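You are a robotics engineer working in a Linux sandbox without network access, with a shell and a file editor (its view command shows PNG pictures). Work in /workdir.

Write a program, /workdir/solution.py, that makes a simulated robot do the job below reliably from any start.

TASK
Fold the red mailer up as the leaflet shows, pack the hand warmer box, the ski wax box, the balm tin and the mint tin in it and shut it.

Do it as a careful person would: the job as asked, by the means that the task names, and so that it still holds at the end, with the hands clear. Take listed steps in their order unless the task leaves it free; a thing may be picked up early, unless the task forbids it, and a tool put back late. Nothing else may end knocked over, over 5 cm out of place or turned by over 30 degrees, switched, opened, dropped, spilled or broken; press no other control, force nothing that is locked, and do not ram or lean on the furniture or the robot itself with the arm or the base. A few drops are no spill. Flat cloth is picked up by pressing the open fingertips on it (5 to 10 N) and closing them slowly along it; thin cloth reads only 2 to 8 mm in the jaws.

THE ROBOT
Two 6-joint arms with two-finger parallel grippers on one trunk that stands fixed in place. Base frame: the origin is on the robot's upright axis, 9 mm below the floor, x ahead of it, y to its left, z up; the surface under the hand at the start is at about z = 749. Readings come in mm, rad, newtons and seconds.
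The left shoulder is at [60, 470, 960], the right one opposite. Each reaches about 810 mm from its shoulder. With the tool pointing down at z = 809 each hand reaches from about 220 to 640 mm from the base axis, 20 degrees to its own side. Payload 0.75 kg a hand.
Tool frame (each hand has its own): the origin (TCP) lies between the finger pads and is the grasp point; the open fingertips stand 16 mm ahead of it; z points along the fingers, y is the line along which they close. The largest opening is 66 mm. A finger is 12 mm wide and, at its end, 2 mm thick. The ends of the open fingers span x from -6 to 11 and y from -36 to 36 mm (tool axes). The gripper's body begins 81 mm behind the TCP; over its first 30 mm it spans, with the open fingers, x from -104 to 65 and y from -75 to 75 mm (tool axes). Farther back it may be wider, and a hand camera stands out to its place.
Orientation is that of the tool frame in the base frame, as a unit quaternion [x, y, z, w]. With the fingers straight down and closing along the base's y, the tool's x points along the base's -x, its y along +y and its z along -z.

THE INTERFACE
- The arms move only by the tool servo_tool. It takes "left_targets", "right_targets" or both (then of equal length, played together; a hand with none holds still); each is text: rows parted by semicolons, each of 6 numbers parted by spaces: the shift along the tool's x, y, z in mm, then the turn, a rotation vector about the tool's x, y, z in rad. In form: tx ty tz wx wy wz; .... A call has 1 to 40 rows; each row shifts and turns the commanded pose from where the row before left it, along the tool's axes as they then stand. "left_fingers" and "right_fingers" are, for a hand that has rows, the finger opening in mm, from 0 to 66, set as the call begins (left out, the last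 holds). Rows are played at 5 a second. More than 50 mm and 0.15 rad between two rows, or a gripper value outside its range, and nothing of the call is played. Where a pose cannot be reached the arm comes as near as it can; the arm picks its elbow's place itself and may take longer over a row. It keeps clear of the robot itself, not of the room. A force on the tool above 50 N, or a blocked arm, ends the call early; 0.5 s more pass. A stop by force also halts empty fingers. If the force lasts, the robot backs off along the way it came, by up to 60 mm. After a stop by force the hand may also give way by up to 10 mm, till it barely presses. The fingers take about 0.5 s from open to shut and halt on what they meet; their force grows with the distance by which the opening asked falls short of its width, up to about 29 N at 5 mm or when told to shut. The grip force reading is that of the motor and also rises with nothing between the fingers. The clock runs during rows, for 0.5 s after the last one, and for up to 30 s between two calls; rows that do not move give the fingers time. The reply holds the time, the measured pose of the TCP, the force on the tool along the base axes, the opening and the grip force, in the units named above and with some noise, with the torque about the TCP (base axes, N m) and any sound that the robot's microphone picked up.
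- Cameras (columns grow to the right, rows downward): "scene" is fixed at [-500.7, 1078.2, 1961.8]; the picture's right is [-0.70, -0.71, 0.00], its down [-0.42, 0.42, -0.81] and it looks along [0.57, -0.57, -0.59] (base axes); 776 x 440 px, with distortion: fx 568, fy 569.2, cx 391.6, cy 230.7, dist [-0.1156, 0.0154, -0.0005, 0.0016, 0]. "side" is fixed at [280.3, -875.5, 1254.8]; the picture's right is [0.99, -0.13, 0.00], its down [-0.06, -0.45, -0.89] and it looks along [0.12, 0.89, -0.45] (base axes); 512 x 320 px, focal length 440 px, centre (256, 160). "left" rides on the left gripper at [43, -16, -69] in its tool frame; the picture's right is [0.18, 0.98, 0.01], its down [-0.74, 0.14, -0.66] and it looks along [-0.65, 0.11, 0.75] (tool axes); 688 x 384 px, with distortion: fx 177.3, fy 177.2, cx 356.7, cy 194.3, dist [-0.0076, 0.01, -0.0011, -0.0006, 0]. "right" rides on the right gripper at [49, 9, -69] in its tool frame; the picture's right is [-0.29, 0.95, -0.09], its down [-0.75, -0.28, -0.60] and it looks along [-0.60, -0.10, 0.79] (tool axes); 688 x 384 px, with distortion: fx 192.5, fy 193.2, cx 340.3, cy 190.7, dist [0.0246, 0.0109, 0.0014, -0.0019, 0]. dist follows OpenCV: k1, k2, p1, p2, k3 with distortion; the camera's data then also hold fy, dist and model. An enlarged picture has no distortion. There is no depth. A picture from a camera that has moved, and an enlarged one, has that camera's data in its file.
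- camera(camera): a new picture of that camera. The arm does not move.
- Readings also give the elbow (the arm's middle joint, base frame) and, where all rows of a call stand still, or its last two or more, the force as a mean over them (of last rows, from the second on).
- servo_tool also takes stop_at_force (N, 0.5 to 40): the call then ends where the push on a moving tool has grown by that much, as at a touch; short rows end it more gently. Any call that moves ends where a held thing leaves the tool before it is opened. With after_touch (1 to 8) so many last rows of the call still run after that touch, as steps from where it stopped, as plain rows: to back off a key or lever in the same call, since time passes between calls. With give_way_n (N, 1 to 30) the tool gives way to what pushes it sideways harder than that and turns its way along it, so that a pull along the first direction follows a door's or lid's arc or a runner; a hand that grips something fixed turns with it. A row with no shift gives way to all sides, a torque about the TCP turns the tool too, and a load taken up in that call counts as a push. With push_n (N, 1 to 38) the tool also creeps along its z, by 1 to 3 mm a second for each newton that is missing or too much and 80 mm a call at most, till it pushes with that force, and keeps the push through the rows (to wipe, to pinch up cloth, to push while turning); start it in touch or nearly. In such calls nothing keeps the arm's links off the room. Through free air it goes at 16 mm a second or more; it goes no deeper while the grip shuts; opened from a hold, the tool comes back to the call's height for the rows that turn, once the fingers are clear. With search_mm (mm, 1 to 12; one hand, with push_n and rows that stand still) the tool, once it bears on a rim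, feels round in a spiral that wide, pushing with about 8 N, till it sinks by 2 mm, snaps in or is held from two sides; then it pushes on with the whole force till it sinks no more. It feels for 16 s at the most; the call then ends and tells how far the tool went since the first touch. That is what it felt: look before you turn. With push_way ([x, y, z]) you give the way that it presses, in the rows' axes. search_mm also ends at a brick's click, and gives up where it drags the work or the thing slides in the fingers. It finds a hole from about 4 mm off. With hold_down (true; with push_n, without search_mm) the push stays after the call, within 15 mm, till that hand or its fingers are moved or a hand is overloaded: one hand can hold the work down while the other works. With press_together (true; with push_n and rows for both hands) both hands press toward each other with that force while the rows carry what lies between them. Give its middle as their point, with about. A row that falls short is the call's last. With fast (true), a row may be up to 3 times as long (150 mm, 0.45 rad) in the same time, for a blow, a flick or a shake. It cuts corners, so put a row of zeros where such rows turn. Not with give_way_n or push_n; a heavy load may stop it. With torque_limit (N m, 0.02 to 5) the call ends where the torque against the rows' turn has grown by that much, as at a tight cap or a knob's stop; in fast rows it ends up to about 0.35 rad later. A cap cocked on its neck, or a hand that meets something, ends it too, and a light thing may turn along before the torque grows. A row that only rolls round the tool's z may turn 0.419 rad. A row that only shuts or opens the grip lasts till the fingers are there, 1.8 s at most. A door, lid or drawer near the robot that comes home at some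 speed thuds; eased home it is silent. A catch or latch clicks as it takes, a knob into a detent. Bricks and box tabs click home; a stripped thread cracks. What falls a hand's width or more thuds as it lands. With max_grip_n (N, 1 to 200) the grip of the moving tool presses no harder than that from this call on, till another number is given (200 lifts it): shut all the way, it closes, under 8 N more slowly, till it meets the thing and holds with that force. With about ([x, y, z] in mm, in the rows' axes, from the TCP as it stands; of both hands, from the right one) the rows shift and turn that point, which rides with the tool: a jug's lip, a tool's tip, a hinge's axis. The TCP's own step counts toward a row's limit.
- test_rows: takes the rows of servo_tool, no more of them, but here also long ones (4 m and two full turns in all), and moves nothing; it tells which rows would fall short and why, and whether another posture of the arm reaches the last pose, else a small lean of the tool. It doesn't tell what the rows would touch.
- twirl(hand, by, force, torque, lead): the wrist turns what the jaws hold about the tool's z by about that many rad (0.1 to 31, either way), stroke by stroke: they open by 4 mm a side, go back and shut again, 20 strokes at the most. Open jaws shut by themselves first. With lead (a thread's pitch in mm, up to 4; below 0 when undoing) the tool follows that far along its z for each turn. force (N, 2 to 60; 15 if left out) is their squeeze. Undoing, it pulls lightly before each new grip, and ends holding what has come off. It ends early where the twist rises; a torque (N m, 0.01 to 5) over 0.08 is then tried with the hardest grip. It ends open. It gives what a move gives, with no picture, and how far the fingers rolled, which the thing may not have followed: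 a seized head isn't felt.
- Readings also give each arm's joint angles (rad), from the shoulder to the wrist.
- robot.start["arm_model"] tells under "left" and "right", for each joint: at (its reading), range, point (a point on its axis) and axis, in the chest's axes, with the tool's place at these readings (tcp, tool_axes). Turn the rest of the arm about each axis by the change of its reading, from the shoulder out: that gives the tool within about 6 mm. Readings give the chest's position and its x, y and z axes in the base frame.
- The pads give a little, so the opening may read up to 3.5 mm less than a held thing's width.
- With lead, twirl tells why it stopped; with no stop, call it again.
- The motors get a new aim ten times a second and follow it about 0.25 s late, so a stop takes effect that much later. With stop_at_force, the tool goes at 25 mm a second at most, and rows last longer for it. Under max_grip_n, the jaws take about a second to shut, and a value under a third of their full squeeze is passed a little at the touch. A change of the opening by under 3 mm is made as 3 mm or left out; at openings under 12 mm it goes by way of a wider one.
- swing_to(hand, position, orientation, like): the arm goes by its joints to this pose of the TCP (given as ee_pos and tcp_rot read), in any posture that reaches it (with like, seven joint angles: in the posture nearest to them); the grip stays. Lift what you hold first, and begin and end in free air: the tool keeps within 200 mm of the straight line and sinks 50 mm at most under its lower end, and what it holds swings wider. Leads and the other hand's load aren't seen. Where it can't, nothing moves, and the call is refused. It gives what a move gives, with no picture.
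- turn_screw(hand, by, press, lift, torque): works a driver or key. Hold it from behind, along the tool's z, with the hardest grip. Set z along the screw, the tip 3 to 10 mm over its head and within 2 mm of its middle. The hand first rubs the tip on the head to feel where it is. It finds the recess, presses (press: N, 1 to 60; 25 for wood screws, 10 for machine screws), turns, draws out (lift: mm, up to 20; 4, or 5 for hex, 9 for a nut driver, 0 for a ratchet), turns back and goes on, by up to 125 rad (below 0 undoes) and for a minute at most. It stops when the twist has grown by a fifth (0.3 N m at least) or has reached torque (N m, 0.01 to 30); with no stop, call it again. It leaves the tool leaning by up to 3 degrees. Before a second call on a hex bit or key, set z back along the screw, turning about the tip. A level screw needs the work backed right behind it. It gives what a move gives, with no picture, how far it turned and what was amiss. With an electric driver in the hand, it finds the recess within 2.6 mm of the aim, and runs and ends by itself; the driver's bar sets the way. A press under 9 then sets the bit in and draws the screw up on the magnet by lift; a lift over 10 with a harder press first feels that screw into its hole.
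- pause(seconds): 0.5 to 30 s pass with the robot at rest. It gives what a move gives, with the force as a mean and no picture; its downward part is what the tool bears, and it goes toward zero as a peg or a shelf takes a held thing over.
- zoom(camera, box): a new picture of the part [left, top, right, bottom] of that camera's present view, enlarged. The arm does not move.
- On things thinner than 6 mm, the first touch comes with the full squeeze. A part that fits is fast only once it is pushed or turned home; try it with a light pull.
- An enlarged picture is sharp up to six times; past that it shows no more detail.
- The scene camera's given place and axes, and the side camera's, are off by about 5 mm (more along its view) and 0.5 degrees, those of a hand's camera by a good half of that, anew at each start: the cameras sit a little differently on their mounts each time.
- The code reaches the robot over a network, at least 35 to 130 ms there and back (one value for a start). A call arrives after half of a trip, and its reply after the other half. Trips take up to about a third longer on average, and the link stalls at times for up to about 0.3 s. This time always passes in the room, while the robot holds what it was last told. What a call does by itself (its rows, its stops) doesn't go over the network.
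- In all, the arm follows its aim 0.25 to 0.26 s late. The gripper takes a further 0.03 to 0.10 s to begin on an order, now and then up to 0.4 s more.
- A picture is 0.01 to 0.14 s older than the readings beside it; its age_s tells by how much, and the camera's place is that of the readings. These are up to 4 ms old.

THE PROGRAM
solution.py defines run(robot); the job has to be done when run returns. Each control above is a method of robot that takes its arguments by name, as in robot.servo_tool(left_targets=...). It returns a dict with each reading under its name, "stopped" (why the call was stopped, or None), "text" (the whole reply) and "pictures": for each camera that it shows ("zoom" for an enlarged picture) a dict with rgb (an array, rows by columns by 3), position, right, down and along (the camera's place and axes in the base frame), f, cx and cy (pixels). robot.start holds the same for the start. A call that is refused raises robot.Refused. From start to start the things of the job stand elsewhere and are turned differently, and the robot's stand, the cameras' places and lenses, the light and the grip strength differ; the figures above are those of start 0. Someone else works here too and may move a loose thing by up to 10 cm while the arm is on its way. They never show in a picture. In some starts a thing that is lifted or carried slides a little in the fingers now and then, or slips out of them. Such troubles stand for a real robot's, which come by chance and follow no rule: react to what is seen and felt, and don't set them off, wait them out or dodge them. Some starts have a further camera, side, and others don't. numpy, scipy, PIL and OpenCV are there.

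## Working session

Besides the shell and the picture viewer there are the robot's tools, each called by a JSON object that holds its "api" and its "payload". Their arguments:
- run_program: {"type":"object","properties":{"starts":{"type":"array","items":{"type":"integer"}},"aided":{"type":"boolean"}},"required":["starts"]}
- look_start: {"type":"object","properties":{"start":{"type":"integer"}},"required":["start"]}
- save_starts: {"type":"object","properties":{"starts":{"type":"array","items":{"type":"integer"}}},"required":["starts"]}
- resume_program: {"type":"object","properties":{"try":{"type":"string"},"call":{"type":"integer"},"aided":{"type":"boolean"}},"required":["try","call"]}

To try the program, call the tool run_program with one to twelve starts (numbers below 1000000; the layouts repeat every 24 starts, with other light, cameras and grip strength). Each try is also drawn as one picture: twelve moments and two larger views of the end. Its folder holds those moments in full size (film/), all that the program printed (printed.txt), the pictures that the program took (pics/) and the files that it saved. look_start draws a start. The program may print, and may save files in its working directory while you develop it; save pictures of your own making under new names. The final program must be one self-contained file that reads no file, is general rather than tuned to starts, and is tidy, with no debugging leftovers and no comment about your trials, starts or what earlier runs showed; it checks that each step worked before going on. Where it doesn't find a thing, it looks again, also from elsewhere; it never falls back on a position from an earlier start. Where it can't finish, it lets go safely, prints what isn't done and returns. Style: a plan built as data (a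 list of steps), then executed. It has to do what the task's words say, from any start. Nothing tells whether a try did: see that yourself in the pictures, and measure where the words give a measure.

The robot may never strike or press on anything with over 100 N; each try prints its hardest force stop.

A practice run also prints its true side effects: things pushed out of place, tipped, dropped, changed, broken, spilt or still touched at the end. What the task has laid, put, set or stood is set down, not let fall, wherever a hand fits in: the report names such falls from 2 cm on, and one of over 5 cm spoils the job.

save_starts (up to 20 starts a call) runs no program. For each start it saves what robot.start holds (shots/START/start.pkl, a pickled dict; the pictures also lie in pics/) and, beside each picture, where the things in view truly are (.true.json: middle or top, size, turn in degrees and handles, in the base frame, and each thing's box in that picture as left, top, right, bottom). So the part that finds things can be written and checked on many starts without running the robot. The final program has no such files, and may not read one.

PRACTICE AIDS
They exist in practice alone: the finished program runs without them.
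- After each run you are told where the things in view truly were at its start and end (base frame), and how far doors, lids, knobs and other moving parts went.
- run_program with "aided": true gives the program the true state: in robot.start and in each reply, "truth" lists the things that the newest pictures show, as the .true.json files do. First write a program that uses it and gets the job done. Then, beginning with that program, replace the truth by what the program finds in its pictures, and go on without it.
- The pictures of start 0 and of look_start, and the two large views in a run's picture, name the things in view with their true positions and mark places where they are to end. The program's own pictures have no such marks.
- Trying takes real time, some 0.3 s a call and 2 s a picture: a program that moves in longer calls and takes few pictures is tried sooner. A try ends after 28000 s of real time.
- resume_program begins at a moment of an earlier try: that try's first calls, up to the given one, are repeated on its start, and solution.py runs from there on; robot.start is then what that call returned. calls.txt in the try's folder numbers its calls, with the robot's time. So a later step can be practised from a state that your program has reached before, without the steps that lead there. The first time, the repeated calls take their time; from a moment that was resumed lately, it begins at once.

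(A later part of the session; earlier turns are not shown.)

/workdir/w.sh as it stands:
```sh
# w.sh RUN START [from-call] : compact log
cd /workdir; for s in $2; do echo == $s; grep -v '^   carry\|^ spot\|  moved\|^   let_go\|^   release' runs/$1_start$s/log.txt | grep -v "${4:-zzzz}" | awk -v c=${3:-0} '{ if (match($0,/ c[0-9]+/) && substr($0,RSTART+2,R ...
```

```bash
cd /workdir && ./w.sh 060 3 0 "glance" | cut -c1-170
```

```text
== 3
# cal [-1.1 -1.1 0.8]
 crank c169 l e[0.3 -0.5 -0.2] w65.9 d(0 0 0) 
 crank c170 l e[0. -0.8 1.2] w65.5 d(0 0 0) 
 crank c171 l e[0.5 -0.6 -0.3] w65.9 d(0 0 0) 
 crank c172 l e[-2. -0.7 0.2] w61.2 d(0 0 0) 
 crank c173 l e[-0.3 -0. 0.5] w54.2 d(0 0 0) be+=54
 crank c174 l e[0. -1.7 1.8] w65.9 d(2 0 0) be+=24
 crank c175 l e[-0.4 -0.1 -0.4] w65.9 d(2 0 0) be+=24
# crank c188 t299 v39:3 cpu4 (482 43 85) d(0 0 0) be+=25
 pinch c194 l e[-0.1 -0. -0.2] w26.1 d(0 0 0) be+=24
 pinch c195 l e[1.1 0.3 -0.4] w2.0 d(-1 -1 1) be+=49
 lead_on c196 l e[-0.8 -1.2 -0. ] w2.0 d(54 58 57) be+=50
# shift c206 t336 v43:2 cpu1 (460 -31 31) d(1 -1 0) be+=26
 crank c211 r e[-0.3 0.5 -1. ] w65.9 d(1 -1 0) be+=25
 crank c212 r e[-0.6 0.5 0.9] w65.9 d(1 -1 0) be+=25
 crank c213 r e[-0.7 -0.3 0.3] w65.9 d(1 -1 0) be+=25
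 crank c214 r e[-1.3 2.4 -0.1] w60.1 d(1 -1 0) be+=25
 crank c215 r e[-0.4 2.8 -1.5] w48.4 d(1 -1 0) F=12 be+=25
 crank c216 r e[-0.3 1.3 0.4] w65.9 d(1 -1 0) F=12 be+=25
 crank c217 r e[0.1 0.9 -0.1] w65.9 d(1 -1 0) F=12 be+=25
# crank c225 t365 v46:2 cpu1 (460 -30 31) d(1 0 0) F=12
 crank c229 r e[0.4 0.5 0. ] w65.9 d(1 0 0) F=10 be+=25
 crank c230 r e[0.1 0. 0.7] w65.9 d(1 0 0) tilt2 F=5 be+=25
 crank c231 r e[-0.3 -0.7 -0.4] w65.9 d(1 0 0) F=10 be+=25
 crank c232 r e[0. 1.3 -0.1] w62.0 d(1 0 0) F=10 be+=25
 crank c233 r e[-0.2 -0.5 -0.2] w55.0 d(1 0 0) F=62 be+=25
 crank c234 r e[-0. 0.5 0.9] w65.9 d(1 0 0) F=28 be+=25
 crank c235 r e[1.1 0.3 0.4] w65.9 d(1 0 0) F=28 be+=25
# crank c244 t390 v49:2 cpu1 (460 -30 31) d(1 0 0) F=27
 pinch c250 r e[-0.5 -0.4 -1.4] w26.1 d(1 0 0) F=28
 pinch c251 r e[-0.6 0.9 0.3] w2.3 d(1 -3 0) tilt1 F=45
 lead_on c252 r e[1. -0.9 2. ] w2.3 d(0 -2 0) tilt1 F=85 be+=25
 lead_on c253 r e[-0.8 0.6 -0.5] w2.3 d(-5 67 124) F=87 be+=25
# shift c273 t438 v52:4 cpu8 (414 -33 -95) d(0 1 0) F=48
 pinch c279 r e[-0.1 -1. -1.3] w26.1 d(0 1 0) F=48 be+=25
 pinch c280 r e[-0.3 -0.2 -1.6] w2.0 d(-2 2 -1) F=48 be+=50
 lead_on c281 r e[-0.7 -0.1 -0.5] w2.0 d(-60 -18 32) F=48 be+=50
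# shift c292 t474 v57:2 cpu1 (394 -85 -129) d(-2 2 0) be+=26
 pinch c298 r e[0.2 0.2 -1.2] w26.1 d(-2 2 0) F=48 be+=25
 pinch c299 r e[0.1 0.6 -1.7] w2.0 d(-1 3 0) F=49 be+=25
 raise_front c300 r e[-1.1 -1. 1.7] w2.0 d(-1 3 0) tilt1 F=136 fe+=-2 be+=25 fe-=-2
 raise_front c301 r e[-0.4 -0.3 -1.8] w2.0 d(-1 3 0) F=146 fe+=-21 be+=25 fe-=-21
 raise_front c302 r e[0.3 1.2 -0.1] w2.0 d(-2 1 0) F=88 fe+=-6 be+=25 fe-=-6
# raise_front c313 t514 v60:2 cpu1 (394 -87 -129) d(-1 1 1) F=78 fe+=-7 fe-=-7
 pinch c319 r e[-0.4 0.3 -1.3] w26.1 d(-1 1 1) F=78 fe+=-6 be+=25 fe-=-6
 pinch c320 r e[-0.6 0.7 -1.2] w2.0 d(-1 1 1) F=78 fe+=-6 be+=25 fe-=-6
 raise_front c321 r e[-0. -1. 0.3] w2.0 d(-1 2 1) F=137 fe+=-6 be+=25 fe-=-6
 raise_front c322 r e[-0.3 -0.2 -2. ] w2.0 d(-1 2 1) F=146 fe+=-22 be+=25 fe-=-22
 raise_front c323 r e[-0.1 -0.7 -0.5] w2.0 d(-1 2 1) F=88 fe+=-7 be+=25 fe-=-7
# raise_front c334 t549 v63:2 cpu1 (393 -87 -129) d(-1 2 1) F=81 fe+=-7 fe-=-9
 pinch c340 l e[0.5 -0.5 -1. ] w26.1 d(-1 2 1) F=82 fe+=-7 be+=25 fe-=-7
 pinch c341 l e[0.4 -0.1 -1.1] w2.3 d(-1 2 1) F=81 fe+=-7 be+=25 fe-=-7
 lead_on c342 l e[1.7 1.4 -1.1] w2.3 d(43 26 -17) F=81 fe+=-7 be+=25 fe-=-7
# shift c354 t580 v66:2 cpu1 (386 -38 -111) d(0 1 0) F=81
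 pinch c360 r e[-0.8 0.7 0. ] w26.1 d(0 1 0) F=81 fe+=-7 be+=25
 pinch c361 r e[-0.4 0.5 1.5] w2.0 d(-1 1 0) tilt1 F=81 fe+=-7 be+=58
 lead_on c362 r e[-0.4 1.9 2.9] w2.0 d(-1 1 0) tilt3 F=81 B=34 fe+=-7 be+=29
 lead_on c363 r e[-2. 2.9 3.9] w2.0 d(0 1 -1) tilt3 F=81 B=90 fe+=-7
 lead_on c364 r e[-0.7 -0.8 -0.7] w2.0 d(0 2 0) F=81 B=59 fe+=-7 be+=10
# raise_back c379 t626 v69:3 cpu4 (384 -38 -111) d(0 1 0) B=39 be+=17
 pinch c384 l e[0. -0.9 -1.6] w26.1 d(0 1 0) F=81 B=40 fe+=-7 fe-=-7
 pinch c385 l e[1. 0.7 -0.6] w2.3 d(0 0 0) F=81 B=39 fe+=-7 fe-=-7
 lead_on c386 l e[1.7 0.6 0.2] w2.3 d(16 -8 -15) F=80 B=38 fe+=-7 be+=16 fe-=-7
# shift c397 t659 v73:2 cpu1 (395 -24 -96) d(1 1 1) F=80
 pinch c405 r e[0.9 -0.8 -0.7] w26.1 d(1 1 1) F=80 B=38 fe+=-7 be+=16
 pinch c406 r e[-0.5 0.7 0.8] w2.0 d(1 1 0) tilt1 F=80 B=56 fe+=-7 be+=10
 lead_on c407 r e[-0.7 1.9 2.9] w2.0 d(2 1 0) tilt2 F=80 B=77 fe+=-7
 lead_on c408 r e[-0.1 2.7 2.4] w2.3 d(2 6 0) tilt2 F=80 B=136 fe+=-7
 lead_on c409 r e[0.3 -1.3 -2.1] w2.0 d(2 5 -1) tilt1 F=80 B=77 fe+=-7
# raise_back c435 t727 v76:5 cpu13 (391 -22 -94) d(1 1 0) B=66 be+=11
 pinch c441 r e[0.6 0.4 -1.2] w26.1 d(1 1 0) F=80 B=66 fe+=-7 be+=11 fe-=-7
 pinch c442 r e[0.3 0.4 -1.7] w2.0 d(1 1 0) F=81 B=65 fe+=-7 be+=11 fe-=-7
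 lead_on c443 r e[0.1 -0.9 -1.2] w2.0 d(2 2 0) F=88 B=65 fe+=-7 be+=11 fe-=-7
 fold_ears c447 l e[0.9 0.2 -0.2] w0.0 d(-1 0 2) F=88 fe+=-7 be+=11 fe-=72 be-=68
# fold_ears c460 t778 v82:2 cpu1 (392 -24 -96) d(1 0 1) B=55 fe-=78/72 be-=69
 pinch c466 l e[-0.2 -0.5 -0.5] w26.1 d(1 0 1) F=82 B=56 fe+=-7 fe-=72 be-=68
 pinch c467 l e[0.5 -0.5 -0.2] w2.0 d(1 0 0) F=83 B=56 fe+=-7 fe-=72 be-=68
 lead_on c468 l e[0.8 0.2 0.6] w2.0 d(1 1 1) F=87 B=56 fe+=-7 fe-=72 be-=68
 fold_ears c472 r e[-0.8 0.8 0.1] w0.0 d(2 -1 0) F=88 fe+=72 be+=70 fe-=72 be-=68
# fold_ears c490 t838 v85:3 cpu5 (394 -23 -95) d(0 0 0) F=83 B=55 fe+=77/72 be+=71
 pinch c497 r e[1.2 -0.1 -1.9] w26.1 d(0 0 0) F=82 B=55 fe+=72 be+=70 fe-=72 be-=68
 pinch c498 r e[1.5 0.6 -1.8] w2.3 d(0 0 0) F=82 B=55 fe+=72 be+=70 fe-=72 be-=68
 lead_on c499 r e[0.1 -0.2 -1.9] w2.3 d(2 0 -12) F=83 B=55 fe+=72 be+=70 fe-=72 be-=68
# shift c510 t870 v89:2 cpu1 (395 -22 -83) d(0 1 1) F=83 fe+=77/72
 pinch c517 l e[-0.9 -0.7 -1.3] w26.1 d(0 1 1) F=82 B=55 fe+=72 fe-=72 be-=68
 pinch c518 l e[-0. -0.6 -0.9] w2.0 d(-1 1 1) F=82 B=55 fe+=72 fe-=72 be-=68
 lead_on c519 l e[0.3 -1.1 -1.2] w2.0 d(-1 1 1) F=87 B=55 fe+=72 fe-=72 be-=68
 lead_on c520 l e[0.4 -0.1 -1.1] w2.0 d(-1 -1 1) tilt11 F=88 B=55 fe+=72 fe-=72 be-=68
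 crease_strip c523 r e[0.3 -0.5 -0.5] w22.2 d(-1 -1 1) tilt11 F=88 B=55 fe+=72 fe-=72 be-=68
 crease_strip c524 l e[1. 1.3 0.5] w2.0 d(-1 -1 1) tilt1 F=87 B=55 o+=4 fe+=72 fe-=72 be-=68
 crease_strip c525 r e[3.1 0.7 -3.2] w22.6 d(0 -1 0) tilt1 F=86 o+=22 t+=9 i+=7 fe+=73 be+=70 fe-=72 be-=68
 crease_strip c526 r e[2.8 2. -2.7] w2.7 d(0 -2 0) tilt1 F=85 o+=30 t+=16 fe+=74 be+=70 fe-=72 be-=68
 crease_strip c527 r e[1.9 1.6 0.1] w2.3 d(0 -2 1) tilt1 F=83 o+=40 t+=57 fe+=76 be+=70 fe-=72 be-=68
# crease_strip c547 t933 v92:3 cpu4 (396 -22 -82) d(1 1 1) F=83 o+=31 t+=58/45 i+=-10/1 fe+=78/72
 pinch c552 l e[0.3 0.2 0.3] w26.1 d(1 1 1) F=82 B=54 fe-=72 be-=68
 pinch c553 l e[0.3 0.2 0.3] w2.0 d(0 1 0) F=82 B=54 fe-=72 be-=68
 roll_strip c554 l e[-0.1 0.7 -0.2] w2.0 d(0 -2 -1) F=82 B=72 fe-=72 be-=78
 roll_strip c557 r e[1.7 0.6 -0.6] w49.1 d(0 -2 -1) o+=81 t+=62 i+=4 fe+=86 be+=86 fe-=72 be-=79
 roll_strip c558 l e[-0.8 1.5 0.3] w2.0 d(1 -3 -1) o+=80 t+=63 i+=4 fe+=86 be+=89 fe-=72 be-=79
 roll_strip c559 r e[2.6 0.6 -0.4] w55.8 d(2 -2 0) o+=87 t+=66 i+=4 fe+=89 be+=89 fe-=72 be-=79
 roll_strip c560 r e[1.1 2. 3.2] w56.2 d(2 -2 0) o+=90 t+=70 i+=14 fe+=99 be+=90 fe-=72 be-=79
 TEXT ['stopped in row 3 (right hand): the held thing left the tool; the commanded pose is now the measured one']
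 roll_strip c564 r e[0.4 2.4 4.2] w48.4 d(2 -2 0) o+=90 t+=73 i+=26 fe+=101 be+=90 fe-=72 be-=79
 roll_strip c565 r e[0.2 2.6 4.1] w41.3 d(2 -2 0) o+=90 t+=69 i+=48 fe+=96 be+=90 fe-=72 be-=79
 TEXT ['stopped in row 3 (right hand): the held thing left the tool; the commanded pose is now the measured one']
 roll_strip c569 r e[1.5 2.7 2.2] w30.8 d(2 -2 0) o+=88 t+=66 i+=76 fe+=90 be+=89 fe-=72 be-=80
 TEXT ['stopped in row 3 (right hand): the held thing left the tool; the commanded pose is now the measured one']
 roll_strip c573 r e[1. 1.5 2.5] w23.8 d(1 -1 -1) o+=89 t+=61 i+=93 fe+=89 be+=89 fe-=72 be-=79
 roll_strip c574 r e[-0.7 1.8 2.2] w16.8 d(2 -2 -1) o+=89 t+=60 i+=106 fe+=89 be+=89 fe-=72 be-=79
 seat_tab c575 r e[1. 0.6 -0.2] w25.0 d(2 -2 -1) o+=89 t+=58 i+=100 fe+=89 be+=89 fe-=72 be-=79
 seat_tab c576 r e[-0. 3.1 4.5] w25.7 d(2 -2 -1) o+=90 t+=57 i+=102 fe+=93 be+=90 fe-=72 be-=79
 seat_tab c577 r e[1. 2.2 3.5] w8.6 d(3 -2 0) o+=90 t+=59 i+=120 fe+=90 be+=90 fe-=72 be-=80
 seat_tab c578 r e[0.1 2.1 3.6] w9.4 d(2 -1 0) o+=90 t+=59 i+=120 fe+=90 be+=90 fe-=72 be-=80
 seat_tab c579 r e[-0.5 1.8 4.2] w8.2 d(2 -1 0) o+=90 t+=59 i+=121 fe+=90 be+=90 fe-=72 be-=80
 seat_tab c580 r e[-0.1 0.6 3.5] w8.2 d(1 1 0) o+=90 t+=59 i+=120 fe+=90 be+=90 fe-=72 be-=79
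 seat_tab c581 r e[1.2 -0.2 -1.7] w25.7 d(0 0 -1) o+=89 t+=57 i+=101 fe+=89 be+=89 fe-=72 be-=79
 seat_tab c582 r e[1.4 0.9 1. ] w26.1 d(1 -1 -1) o+=89 t+=62 i+=99 fe+=89 be+=89 fe-=72 be-=79
 seat_tab c583 r e[1.1 0.9 0.2] w8.6 d(3 -2 0) o+=90 t+=63 i+=117 fe+=90 be+=90 fe-=72 be-=80
 seat_tab c584 r e[-0.6 1.7 5.4] w11.3 d(2 -2 0) tilt1 o+=90 t+=63 i+=116 fe+=90 be+=90 fe-=72 be-=80
 seat_tab c585 r e[-0.4 -0.8 0.6] w8.6 d(1 1 0) o+=90 t+=63 i+=117 fe+=90 be+=90 fe-=72 be-=79
 seat_tab c586 r e[1.8 -1.2 0.3] w8.6 d(-1 1 0) o+=90 t+=63 i+=116 fe+=90 be+=90 fe-=72 be-=78
 seat_tab c587 r e[0.9 -1.1 -1. ] w25.7 d(1 0 -1) o+=89 t+=59 i+=98 fe+=89 be+=89 fe-=72 be-=79
 seat_tab c588 r e[1.5 1.5 1.8] w26.1 d(1 -1 -1) o+=90 t+=62 i+=98 fe+=90 be+=90 fe-=72 be-=79
 seat_tab c589 r e[0.9 0.1 0.1] w8.6 d(3 -2 0) o+=90 t+=65 i+=115 fe+=90 be+=90 fe-=72 be-=80
 seat_tab c590 r e[0.9 2.3 3.9] w14.0 d(2 -3 -1) tilt1 o+=90 t+=67 i+=113 fe+=90 be+=90 fe-=72 be-=80
 seat_tab c591 r e[0.1 -0.5 -0.4] w8.6 d(1 1 0) o+=90 t+=67 i+=113 fe+=90 be+=90 fe-=72 be-=79
 seat_tab c592 r e[1.9 -2.9 -1.7] w8.6 d(-1 2 0) o+=90 t+=68 i+=112 fe+=90 be+=90 fe-=72 be-=78
 seat_tab c593 r e[1.7 -3. -1.9] w26.5 d(-1 2 0) o+=89 t+=65 i+=105 fe+=89 be+=89 fe-=72 be-=78
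 seat_tab c594 r e[0.6 -0.7 0.3] w26.5 d(-1 4 0) o+=51 t+=45 i+=70 fe+=79 fe-=72 be-=79
# roll_strip c610 t1034 v96:3 cpu4 (394 -24 -82) d(0 1 0) F=82 B=66 o+=48 t+=59/45 i+=55/70 fe-=69/72 be-=70
 pinch c617 l e[0.9 -2.1 -1. ] w26.1 d(0 1 0) F=81 B=66 fe-=72 be-=68
 pinch c618 l e[1.4 -2.1 -0.9] w2.0 d(-1 1 0) F=81 B=66 fe-=72 be-=70
 roll_strip c619 l e[-0.8 0.6 -1.3] w2.0 d(1 -3 -1) F=81 B=72 fe-=72 be-=79
 roll_strip c622 r e[-1. 4. 8.8] w37.4 d(1 -3 -1) o+=90 t+=50 i+=58 fe+=90 be+=136 fe-=72 be-=79
 roll_strip c623 l e[-0.4 1.8 -0.7] w2.0 d(1 -3 -1) o+=90 t+=49 i+=60 fe+=90 be+=100 fe-=72 be-=79
 roll_strip c624 r e[1.9 2.8 1.5] w33.5 d(2 -4 -1) o+=86 t+=54 i+=80 fe+=89 be+=89 fe-=72 be-=79
 roll_strip c625 r e[0.7 2.4 2.9] w23.8 d(2 -4 -1) o+=89 t+=61 i+=93 fe+=89 be+=89 fe-=72 be-=80
 roll_strip c626 r e[1.6 1. 2.3] w17.2 d(2 -3 -1) o+=90 t+=65 i+=102 fe+=90 be+=90 fe-=72 be-=80
 roll_strip c627 r e[1.6 -0.9 -0.9] w21.1 d(1 -2 -1) o+=89 t+=62 i+=99 fe+=89 be+=89 fe-=72 be-=79
 roll_strip c628 r e[1.5 -3. -3.4] w20.3 d(1 -2 -1) o+=89 t+=64 i+=100 fe+=89 be+=89 fe-=72 be-=79
 roll_strip c629 r e[2.5 -0.3 -2.5] w16.0 d(0 -3 -1) o+=89 t+=65 i+=105 fe+=89 be+=89 fe-=72 be-=78
 roll_strip c630 r e[1.6 -0.6 -2.4] w15.6 d(0 -3 -1) o+=89 t+=65 i+=105 fe+=89 be+=89 fe-=72 be-=79
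 seat_tab c631 r e[1.8 0.5 -0.3] w26.1 d(0 -3 -2) o+=90 t+=63 i+=93 fe+=90 be+=90 fe-=72 be-=78
 seat_tab c632 r e[1.4 2.4 3.1] w26.5 d(0 -3 -2) o+=90 t+=65 i+=94 fe+=90 be+=90 fe-=72 be-=78
 seat_tab c633 r e[1. 1.5 1.5] w8.6 d(2 -4 -1) o+=90 t+=69 i+=111 fe+=90 be+=90 fe-=72 be-=80
 seat_tab c634 r e[-0.5 0.4 2.5] w9.8 d(1 -2 -1) o+=90 t+=71 i+=109 fe+=90 be+=90 fe-=72 be-=79
 seat_tab c635 r e[-0.3 0.5 2.6] w8.6 d(1 -2 -1) o+=90 t+=71 i+=109 fe+=90 be+=90 fe-=72 be-=79
 seat_tab c636 r e[-0.4 0.1 1.4] w8.6 d(1 -2 -1) o+=90 t+=71 i+=109 fe+=90 be+=90 fe-=72 be-=79
 seat_tab c637 r e[0.7 -1.5 -1.3] w25.4 d(1 -2 -1) o+=89 t+=64 i+=94 fe+=89 be+=89 fe-=72 be-=79
 seat_tab c638 r e[2. 1.3 0.3] w25.4 d(1 -3 -1) o+=90 t+=66 i+=96 fe+=90 be+=90 fe-=72 be-=79
 seat_tab c639 r e[0.4 0.7 -0. ] w8.6 d(3 -4 0) o+=90 t+=69 i+=111 fe+=90 be+=90 fe-=72 be-=80
 seat_tab c640 r e[-0.1 2.2 6.3] w10.5 d(2 -4 -1) tilt2 o+=90 t+=71 i+=109 fe+=90 be+=90 o-=2 fe-=72 be-=81
 seat_tab c641 r e[-0.5 -0.4 -0.1] w8.6 d(1 -2 0) o+=90 t+=72 i+=109 fe+=90 be+=90 fe-=72 be-=79
 seat_tab c642 r e[1.2 -1.7 -0.7] w8.6 d(0 0 0) o+=90 t+=72 i+=108 fe+=90 be+=90 fe-=72 be-=79
 seat_tab c643 r e[2.4 -0.5 -0.8] w25.4 d(-1 -1 -1) o+=89 t+=64 i+=94 fe+=89 be+=89 fe-=72 be-=79
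 seat_tab c644 r e[3.4 1.4 0.9] w25.7 d(0 -2 -1) o+=90 t+=66 i+=95 fe+=90 be+=90 fe-=72 be-=78
 seat_tab c645 r e[1.3 1.9 1.1] w8.6 d(2 -3 -1) o+=90 t+=69 i+=111 fe+=90 be+=90 fe-=72 be-=80
 seat_tab c646 r e[1.2 2.6 5.6] w14.0 d(2 -3 -1) tilt1 o+=90 t+=72 i+=108 fe+=90 be+=90 fe-=72 be-=80
 seat_tab c647 r e[0.1 -1.2 -0.3] w8.6 d(0 0 0) o+=90 t+=72 i+=108 fe+=90 be+=90 fe-=72 be-=79
 seat_tab c648 r e[0.8 -1.9 0.1] w8.6 d(-1 1 0) o+=90 t+=72 i+=108 fe+=90 be+=90 fe-=72 be-=79
 seat_tab c649 r e[1.5 -2.9 -1.1] w26.5 d(-1 1 0) o+=89 t+=69 i+=102 fe+=89 be+=89 fe-=72 be-=79
 seat_tab c650 r e[1.2 0. -0.3] w26.5 d(0 2 0) o+=52 t+=45 i+=70 fe+=80 fe-=72 be-=80
# roll_strip c666 t1127 v100:3 cpu5 (394 -24 -82) d(0 1 0) F=82 B=66 o+=49 t+=58/45 i+=55/70 fe-=71 be-=69
 pinch c672 l e[-1.4 -0.1 -1.3] w26.1 d(0 1 0) F=82 B=66 fe-=72 be-=68
 pinch c673 l e[0.6 0.4 -0.9] w2.0 d(-1 -1 -1) F=82 B=66 fe-=72 be-=68
 roll_strip c674 l e[-0.4 -0.1 -1.7] w2.0 d(-1 -3 -2) F=82 B=72 fe-=72 be-=78
 roll_strip c677 r e[0. 4.2 8.2] w37.4 d(-1 -2 -2) o+=91 t+=50 i+=58 fe+=93 be+=133 fe-=72 be-=78
 roll_strip c678 l e[-0.8 0.6 -0.5] w2.0 d(0 -3 -2) o+=90 t+=48 i+=62 fe+=89 be+=90 fe-=72 be-=78
 roll_strip c679 r e[0.8 3.8 2.9] w33.5 d(0 -3 -2) o+=90 t+=54 i+=78 fe+=90 be+=90 fe-=72 be-=78
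 roll_strip c680 r e[1.2 2.6 4.1] w24.2 d(1 -2 -2) o+=90 t+=61 i+=91 fe+=90 be+=90 fe-=72 be-=79
 roll_strip c681 r e[2.9 2.4 3.6] w21.4 d(1 -2 -2) o+=88 t+=63 i+=94 fe+=89 be+=89 fe-=72 be-=79
 roll_strip c682 r e[1.2 -0.6 0. ] w21.4 d(1 -2 -1) o+=88 t+=64 i+=97 fe+=89 be+=89 fe-=72 be-=79
 roll_strip c683 r e[1.8 -1.3 -1.7] w19.9 d(1 -2 -1) o+=89 t+=66 i+=99 fe+=89 be+=89 fe-=72 be-=79
 roll_strip c684 r e[0.9 -0.8 -1.7] w17.2 d(1 -2 -2) o+=89 t+=66 i+=101 fe+=89 be+=89 fe-=72 be-=78
 roll_strip c685 r e[2.7 0.1 -2.2] w14.0 d(0 -3 -2) o+=89 t+=68 i+=105 fe+=89 be+=89 fe-=72 be-=78
 seat_tab c686 r e[1.8 0.1 -0.2] w26.1 d(0 -3 -2) o+=88 t+=64 i+=93 fe+=89 be+=89 fe-=72 be-=78
 seat_tab c687 r e[2.3 2.9 1.7] w25.0 d(0 -3 -2) o+=90 t+=66 i+=96 fe+=90 be+=90 fe-=72 be-=78
 seat_tab c688 r e[1.4 1.8 0.6] w8.6 d(2 -2 -1) o+=90 t+=69 i+=111 fe+=90 be+=90 fe-=72 be-=79
 seat_tab c689 r e[0.2 1.4 1.8] w9.8 d(1 -2 -1) o+=90 t+=71 i+=109 fe+=90 be+=90 fe-=72 be-=79
 seat_tab c690 r e[-0.2 1.1 2.4] w8.6 d(1 -1 -1) o+=90 t+=71 i+=109 fe+=90 be+=90 fe-=72 be-=79
 seat_tab c691 r e[0.4 -0.5 1.4] w8.6 d(0 0 -1) o+=90 t+=72 i+=109 fe+=90 be+=90 fe-=72 be-=79
 seat_tab c692 r e[0.7 -1.1 -1.4] w25.4 d(0 0 -1) o+=89 t+=64 i+=94 fe+=89 be+=89 fe-=72 be-=79
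 seat_tab c693 r e[2.2 1.4 0.7] w25.7 d(0 -1 -1) o+=90 t+=66 i+=95 fe+=90 be+=90 fe-=72 be-=78
 seat_tab c694 r e[1.1 1. 0.2] w8.6 d(2 -1 -1) o+=90 t+=69 i+=111 fe+=90 be+=90 fe-=72 be-=80
 seat_tab c695 r e[1. 1.6 3.5] w12.1 d(1 -1 -1) tilt1 o+=90 t+=71 i+=109 fe+=90 be+=90 fe-=72 be-=79
 seat_tab c696 r e[1.1 -0.6 0.3] w8.6 d(0 0 0) o+=90 t+=72 i+=109 fe+=90 be+=90 fe-=72 be-=79
 seat_tab c697 r e[1.3 -3. -0.4] w8.6 d(0 2 0) o+=90 t+=72 i+=108 fe+=90 be+=90 fe-=72 be-=79
 seat_tab c698 r e[1.1 -0.6 -0.7] w26.5 d(0 2 0) o+=90 t+=70 i+=109 fe+=90 be+=90 fe-=72 be-=79
 seat_tab c699 r e[2.1 2. 2.2] w25.0 d(0 1 0) o+=90 t+=65 i+=96 fe+=90 be+=90 fe-=72 be-=79
 seat_tab c700 r e[3. 1.9 0.6] w8.6 d(0 1 0) o+=90 t+=70 i+=110 fe+=90 be+=90 fe-=72 be-=80
 seat_tab c701 r e[2. 2. 4.5] w14.0 d(0 1 0) tilt1 o+=90 t+=72 i+=108 fe+=90 be+=90 fe-=72 be-=80
 seat_tab c702 r e[0.8 -0.6 0. ] w8.6 d(0 3 0) o+=90 t+=73 i+=108 fe+=90 be+=90 fe-=72 be-=79
 seat_tab c703 r e[0.6 -2.2 -0.3] w8.6 d(-1 5 1) o+=90 t+=73 i+=107 fe+=90 be+=90 fe-=72 be-=79
 seat_tab c704 r e[1.6 -2.4 -1.4] w26.5 d(-1 5 0) o+=90 t+=72 i+=107 fe+=89 be+=90 fe-=72 be-=79
 seat_tab c705 r e[1. -0.2 0.1] w26.5 d(-1 5 0) o+=90 t+=72 i+=107 fe+=89 fe-=72 be-=79
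# roll_strip c722 t1219 v104:3 cpu5 (390 -26 -82) d(0 1 0) F=84 B=89 o+=89 t+=43/72 i+=58/107 fe+=86/89 be+=81/90 fe-=68/72 be-=70
 pinch c727 l e[-1.2 -0.4 -1.3] w26.1 d(0 1 0) F=82 B=89 fe-=72 be-=68
 pinch c728 l e[0.5 1.3 -0.6] w2.0 d(0 -1 0) F=82 B=89 fe-=72 be-=70
 roll_strip c729 l e[-0.1 0.5 -0.1] w2.0 d(-1 -5 -1) tilt16 F=82 B=89 fe-=72 be-=78
 roll_strip c732 r e[9.2 2.9 -4.1] w40.6 d(20 25 17) tilt10 o+=90 t+=72 i+=107 fe+=90 be+=90 o-=6 fe-=72 be-=99
 roll_strip c733 l e[-7.8 11.8 3.2] w2.7 d(23 23 17) tilt5 o+=90 t+=72 i+=107 fe+=90 be+=90 w+=-18 o-=4 fe-=72 be-=102
 roll_strip c734 r e[8.9 2.7 -1.9] w33.1 d(23 21 15) tilt1 o+=90 t+=72 i+=107 fe+=91 be+=91 w+=-5 fe-=72 be-=99
 roll_strip c735 r e[6.4 5.3 3.7] w21.1 d(23 22 15) o+=90 t+=72 i+=107 fe+=91 be+=91 w+=-5 fe-=72 be-=98
 roll_strip c736 r e[6.4 5.7 4.6] w21.4 d(23 22 15) o+=90 t+=72 i+=107 fe+=91 be+=91 w+=-5 fe-=72 be-=98
 roll_strip c737 r e[6.4 6.7 4.9] w20.7 d(23 22 15) o+=90 t+=72 i+=107 fe+=91 be+=91 w+=-5 fe-=72 be-=98
 roll_strip c738 r e[5.3 4.2 0.8] w17.2 d(23 22 15) o+=90 t+=72 i+=107 fe+=90 be+=90 w+=-5 fe-=72 be-=98
 roll_strip c739 r e[4.7 4.6 1.6] w17.2 d(23 22 15) o+=90 t+=72 i+=107 fe+=90 be+=90 w+=-5 fe-=72 be-=98
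 roll_strip c740 r e[4.6 5.4 2.2] w17.2 d(23 22 15) o+=90 t+=72 i+=107 fe+=90 be+=90 w+=-5 fe-=72 be-=98
 seat_tab c741 r e[15. 4.5 4.7] w21.1 d(24 22 15) o+=90 t+=72 i+=107 fe+=91 be+=91 w+=-5 fe-=72 be-=99
 TEXT ['stopped in row 5 (right hand): the force on the tool passed its limit at 50 N (the readings are from after the stop); the commanded pose is now the measured one']
 seat_tab c742 r e[0. 0. 0.] w24.2 d(24 21 15) o+=90 t+=72 i+=107 fe+=91 be+=91 w+=-5 fe-=72 be-=99
## While trying to raise the right side wall and roll it in: a move was cut short: stopped in row 5 (right hand): the force on the tool passed its limit at 50 N (the read
## at [('<lambda>', 1825), ('roll_side', 1669), ('roll_strip', 1636), ('seat_tab', 1647), ('work', 1643), ('work', 638), ('move', 604), ('play', 1930), ('play', 585)] c74
# recover c761 t1280 v108:2 cpu1 (372 10 -96) d(0 0 1) B=80 t+=39/71 i+=58/108 fe+=82/89 be+=80/89 w+=-5
 pinch c767 l e[-0. -1.4 -1.1] w26.1 d(0 0 1) F=82 B=82 fe-=72 be-=68
 pinch c768 l e[0.6 -0.8 -1.2] w2.0 d(0 0 1) F=82 B=82 fe-=72 be-=69
 roll_strip c769 l e[-0. -0.3 -0.6] w2.0 d(-1 -4 -1) tilt9 F=82 B=82 fe-=72 be-=78
 roll_strip c772 r e[5.7 -1.2 -5. ] w42.9 d(22 30 20) tilt9 o+=90 t+=71 i+=108 fe+=91 be+=91 w+=-5 o-=6 fe-=72 be-=102
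 roll_strip c773 l e[-9.6 10. 5.8] w2.3 d(24 24 18) tilt5 o+=90 t+=71 i+=108 fe+=90 be+=90 w+=-21 o-=4 fe-=72 be-=103
 roll_strip c774 r e[4.8 1.8 -0.5] w30.4 d(26 23 15) tilt2 o+=91 t+=71 i+=108 fe+=91 be+=91 w+=-7 fe-=72 be-=100
 roll_strip c775 r e[5.4 6.4 2.9] w22.6 d(25 23 15) tilt1 o+=90 t+=71 i+=108 fe+=91 be+=91 w+=-7 fe-=72 be-=99
 roll_strip c776 r e[5.4 7.2 4. ] w22.2 d(26 24 15) tilt1 o+=90 t+=71 i+=108 fe+=91 be+=91 w+=-7 fe-=72 be-=99
 roll_strip c777 r e[4.1 6.8 3.2] w18.3 d(25 24 15) tilt1 o+=90 t+=71 i+=108 fe+=91 be+=91 w+=-7 fe-=72 be-=99
 roll_strip c778 r e[3.8 6.7 3.3] w18.3 d(25 24 15) tilt1 o+=90 t+=71 i+=108 fe+=91 be+=91 w+=-7 fe-=72 be-=99
 roll_strip c779 r e[4.7 5.3 1.7] w17.9 d(25 24 15) tilt1 o+=90 t+=71 i+=108 fe+=91 be+=91 w+=-7 fe-=72 be-=98
 roll_strip c780 r e[3.2 4.1 1.2] w14.0 d(23 25 16) tilt1 o+=90 t+=71 i+=108 fe+=90 be+=90 w+=-7 fe-=72 be-=98
 seat_tab c781 r e[8.2 3.2 3.9] w22.2 d(32 24 16) tilt1 o+=91 t+=70 i+=108 fe+=91 be+=91 w+=-7 fe-=72 be-=102
 seat_tab c782 r e[5.4 5.1 14.3] w21.1 d(34 24 16) o+=91 t+=70 i+=108 fe+=91 be+=91 w+=-7 fe-=72 be-=103
 seat_tab c783 r e[-0.7 2.6 5. ] w0.0 d(24 27 16) o+=90 t+=70 i+=109 fe+=90 be+=90 w+=-7 fe-=72 be-=98
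 seat_tab c784 r e[4.9 8. 6.2] w0.0 d(24 23 13) tilt2 o+=90 t+=70 i+=109 fe+=90 be+=90 w+=-7 o-=2 fe-=72 be-=99
 seat_tab c785 r e[1.6 -1.3 -2.1] w0.0 d(25 24 14) tilt1 o+=90 t+=70 i+=109 fe+=90 be+=90 w+=-7 fe-=72 be-=97
 seat_tab c786 r e[4.7 -1.3 -2.9] w0.0 d(20 25 14) tilt1 o+=90 t+=70 i+=109 fe+=90 be+=90 w+=-7 fe-=72 be-=96
 seat_tab c787 r e[9.9 0.7 -5.7] w23.0 d(35 23 15) tilt2 o+=90 t+=70 i+=109 fe+=91 be+=91 w+=-7 fe-=72 be-=103
 seat_tab c788 r e[10.8 0.4 -3. ] w22.6 d(37 24 16) tilt1 o+=91 t+=70 i+=109 fe+=91 be+=91 w+=-7 fe-=72 be-=104
 seat_tab c789 r e[3.1 0.2 -3.2] w0.0 d(24 24 14) o+=90 t+=70 i+=109 fe+=91 be+=91 w+=-7 fe-=72 be-=97
 seat_tab c790 r e[5.5 10.4 8.8] w0.0 d(28 17 11) tilt3 o+=90 t+=70 i+=109 fe+=90 be+=90 w+=-7 o-=3 fe-=72 be-=99
 seat_tab c791 r e[7. -4.6 -6.7] w0.0 d(19 22 12) o+=90 t+=70 i+=109 fe+=90 be+=90 fe-=72 be-=93
 seat_tab c792 r e[8.4 -2.1 -6.1] w0.0 d(18 20 11) o+=90 t+=70 i+=109 fe+=91 be+=91 fe-=72 be-=93
 seat_tab c793 r e[12.3 0.7 -7.7] w23.0 d(33 18 12) tilt4 o+=91 t+=70 i+=109 fe+=91 be+=91 o-=4 fe-=72 be-=103
 seat_tab c794 r e[12.4 -0.4 -7.8] w23.0 d(38 20 13) tilt1 B=83 o+=91 t+=70 i+=109 fe+=91 be+=91 fe-=72 be-=105
 seat_tab c795 r e[3.2 -0.5 -2.9] w0.0 d(23 21 12) tilt1 o+=90 t+=70 i+=109 fe+=91 be+=91 fe-=72 be-=95
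 seat_tab c796 r e[7.3 0.5 2.2] w0.0 d(30 19 12) o+=91 t+=70 i+=109 fe+=91 be+=91 w+=-7 fe-=72 be-=98
 seat_tab c797 r e[11.4 -3.2 -12.2] w0.0 d(17 21 11) tilt1 o+=90 t+=70 i+=109 fe+=91 be+=91 fe-=72 be-=93
 seat_tab c798 r e[8.8 -2.2 -7.9] w0.0 d(17 21 11) tilt3 o+=90 t+=70 i+=109 fe+=91 be+=91 o-=3 fe-=72 be-=94
 seat_tab c799 r e[10.5 -0.4 -7.2] w23.4 d(28 19 12) tilt3 o+=91 t+=70 i+=109 fe+=91 be+=91 o-=3 fe-=72 be-=100
 seat_tab c800 r e[0.9 0.9 -0.1] w26.1 d(14 42 21) tilt1 o+=52 t+=45 i+=70 be+=80 w+=-7 fe-=72 be-=100
# roll_strip c820 t1377 v111:4 cpu8 (338 41 -115) d(0 0 0) F=83 B=65 o+=48/52 t+=63/45 i+=51/70 fe-=72 be-=70
 pinch c826 l e[0.2 -0.4 -0.1] w26.1 d(0 0 0) F=82 B=66 o+=52 i+=70 fe+=80 be+=79 fe-=72 be-=68
 pinch c827 l e[-0.2 0.7 0.1] w2.3 d(1 -1 0) F=82 B=65 o+=51 i+=70 fe+=80 be+=79 fe-=72 be-=68
 lead_on c828 l e[-2. -2. -0.3] w2.3 d(-57 -61 -20) F=82 B=64 o+=40 i+=70 fe+=76 be+=79 fe-=72 be-=68
# shift c858 t1457 v116:6 cpu18 (393 -23 -96) d(0 0 0) F=83 o+=38 t+=57/45 i+=63/70 fe+=82/76
 pinch c864 l e[-0.3 -0.1 -0.9] w26.1 d(0 0 0) F=82 B=64 fe-=72 be-=68
 pinch c865 l e[0.4 0.7 -0.8] w2.0 d(0 0 0) F=82 B=64 fe-=72 be-=70
 roll_strip c866 l e[-0.7 0.4 -1. ] w2.0 d(0 -1 -1) F=82 B=72 fe-=72 be-=79
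 roll_strip c869 r e[-3.1 1.4 9.1] w37.4 d(0 -2 -1) o+=90 t+=54 i+=55 fe+=90 be+=144 fe-=72 be-=79
 roll_strip c870 l e[-1.6 1.2 0.1] w2.0 d(0 -2 -1) tilt1 o+=91 t+=50 i+=60 fe+=99 be+=172 fe-=72 be-=79
 roll_strip c871 r e[-2. 3.4 10.5] w35.9 d(1 -2 -1) o+=91 t+=49 i+=64 fe+=99 be+=172 fe-=72 be-=79
 roll_strip c872 r e[-5.3 4.1 17.6] w33.9 d(1 -2 -2) o+=92 t+=49 i+=64 fe+=107 be+=172 fe-=72 be-=79
 roll_strip c873 r e[-6.7 4.4 19.6] w33.5 d(1 -2 -2) o+=92 t+=51 i+=62 fe+=107 be+=172 fe-=72 be-=79
 roll_strip c874 r e[-7.9 4.3 20.5] w33.5 d(1 -2 -2) o+=92 t+=53 i+=60 fe+=108 be+=172 fe-=72 be-=79
 roll_strip c875 r e[-9.5 4.2 21.5] w33.5 d(1 -2 -2) o+=92 t+=54 i+=58 fe+=110 be+=172 fe-=72 be-=79
 roll_strip c876 r e[-10.6 4. 22.3] w33.1 d(1 -2 -2) o+=92 t+=56 i+=56 fe+=111 be+=172 fe-=72 be-=78
 roll_strip c877 r e[-11.6 4. 22.5] w33.1 d(1 -2 -2) o+=92 t+=57 i+=55 fe+=112 be+=172 fe-=72 be-=78
 seat_tab c878 r e[-7.5 1.2 25.9] w32.8 d(2 -2 -2) o+=93 t+=60 i+=52 fe+=115 be+=172 fe-=72 be-=78
 TEXT ['stopped in row 4 (right hand): the force on the tool passed its limit at 50 N (the readings are from after the stop); the commanded pose is now the measured one']
 seat_tab c879 r e[0. 0. 0.] w42.5 d(2 -3 -2) o+=90 t+=53 i+=59 fe+=90 be+=169 fe-=72 be-=79
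## While trying to raise the right side wall and roll it in: a move was cut short: stopped in row 4 (right hand): the force on the tool passed its limit at 50 N (the read
## at [('<lambda>', 1825), ('roll_side', 1669), ('roll_strip', 1636), ('seat_tab', 1647), ('work', 1643), ('work', 638), ('move', 604), ('play', 1930), ('play', 585)] c87
# recover c919 t1563 v123:7 cpu23 (395 -7 -96) d(1 1 0) o+=53 t+=39 i+=70 fe+=75/80 be+=80/103 fe-=66/72
## Not done: raise the right side wall and roll it in; raise the left side wall and roll it in; pack the hand warmer box; pack the ski wax box; pack the balm tin; pack th
```

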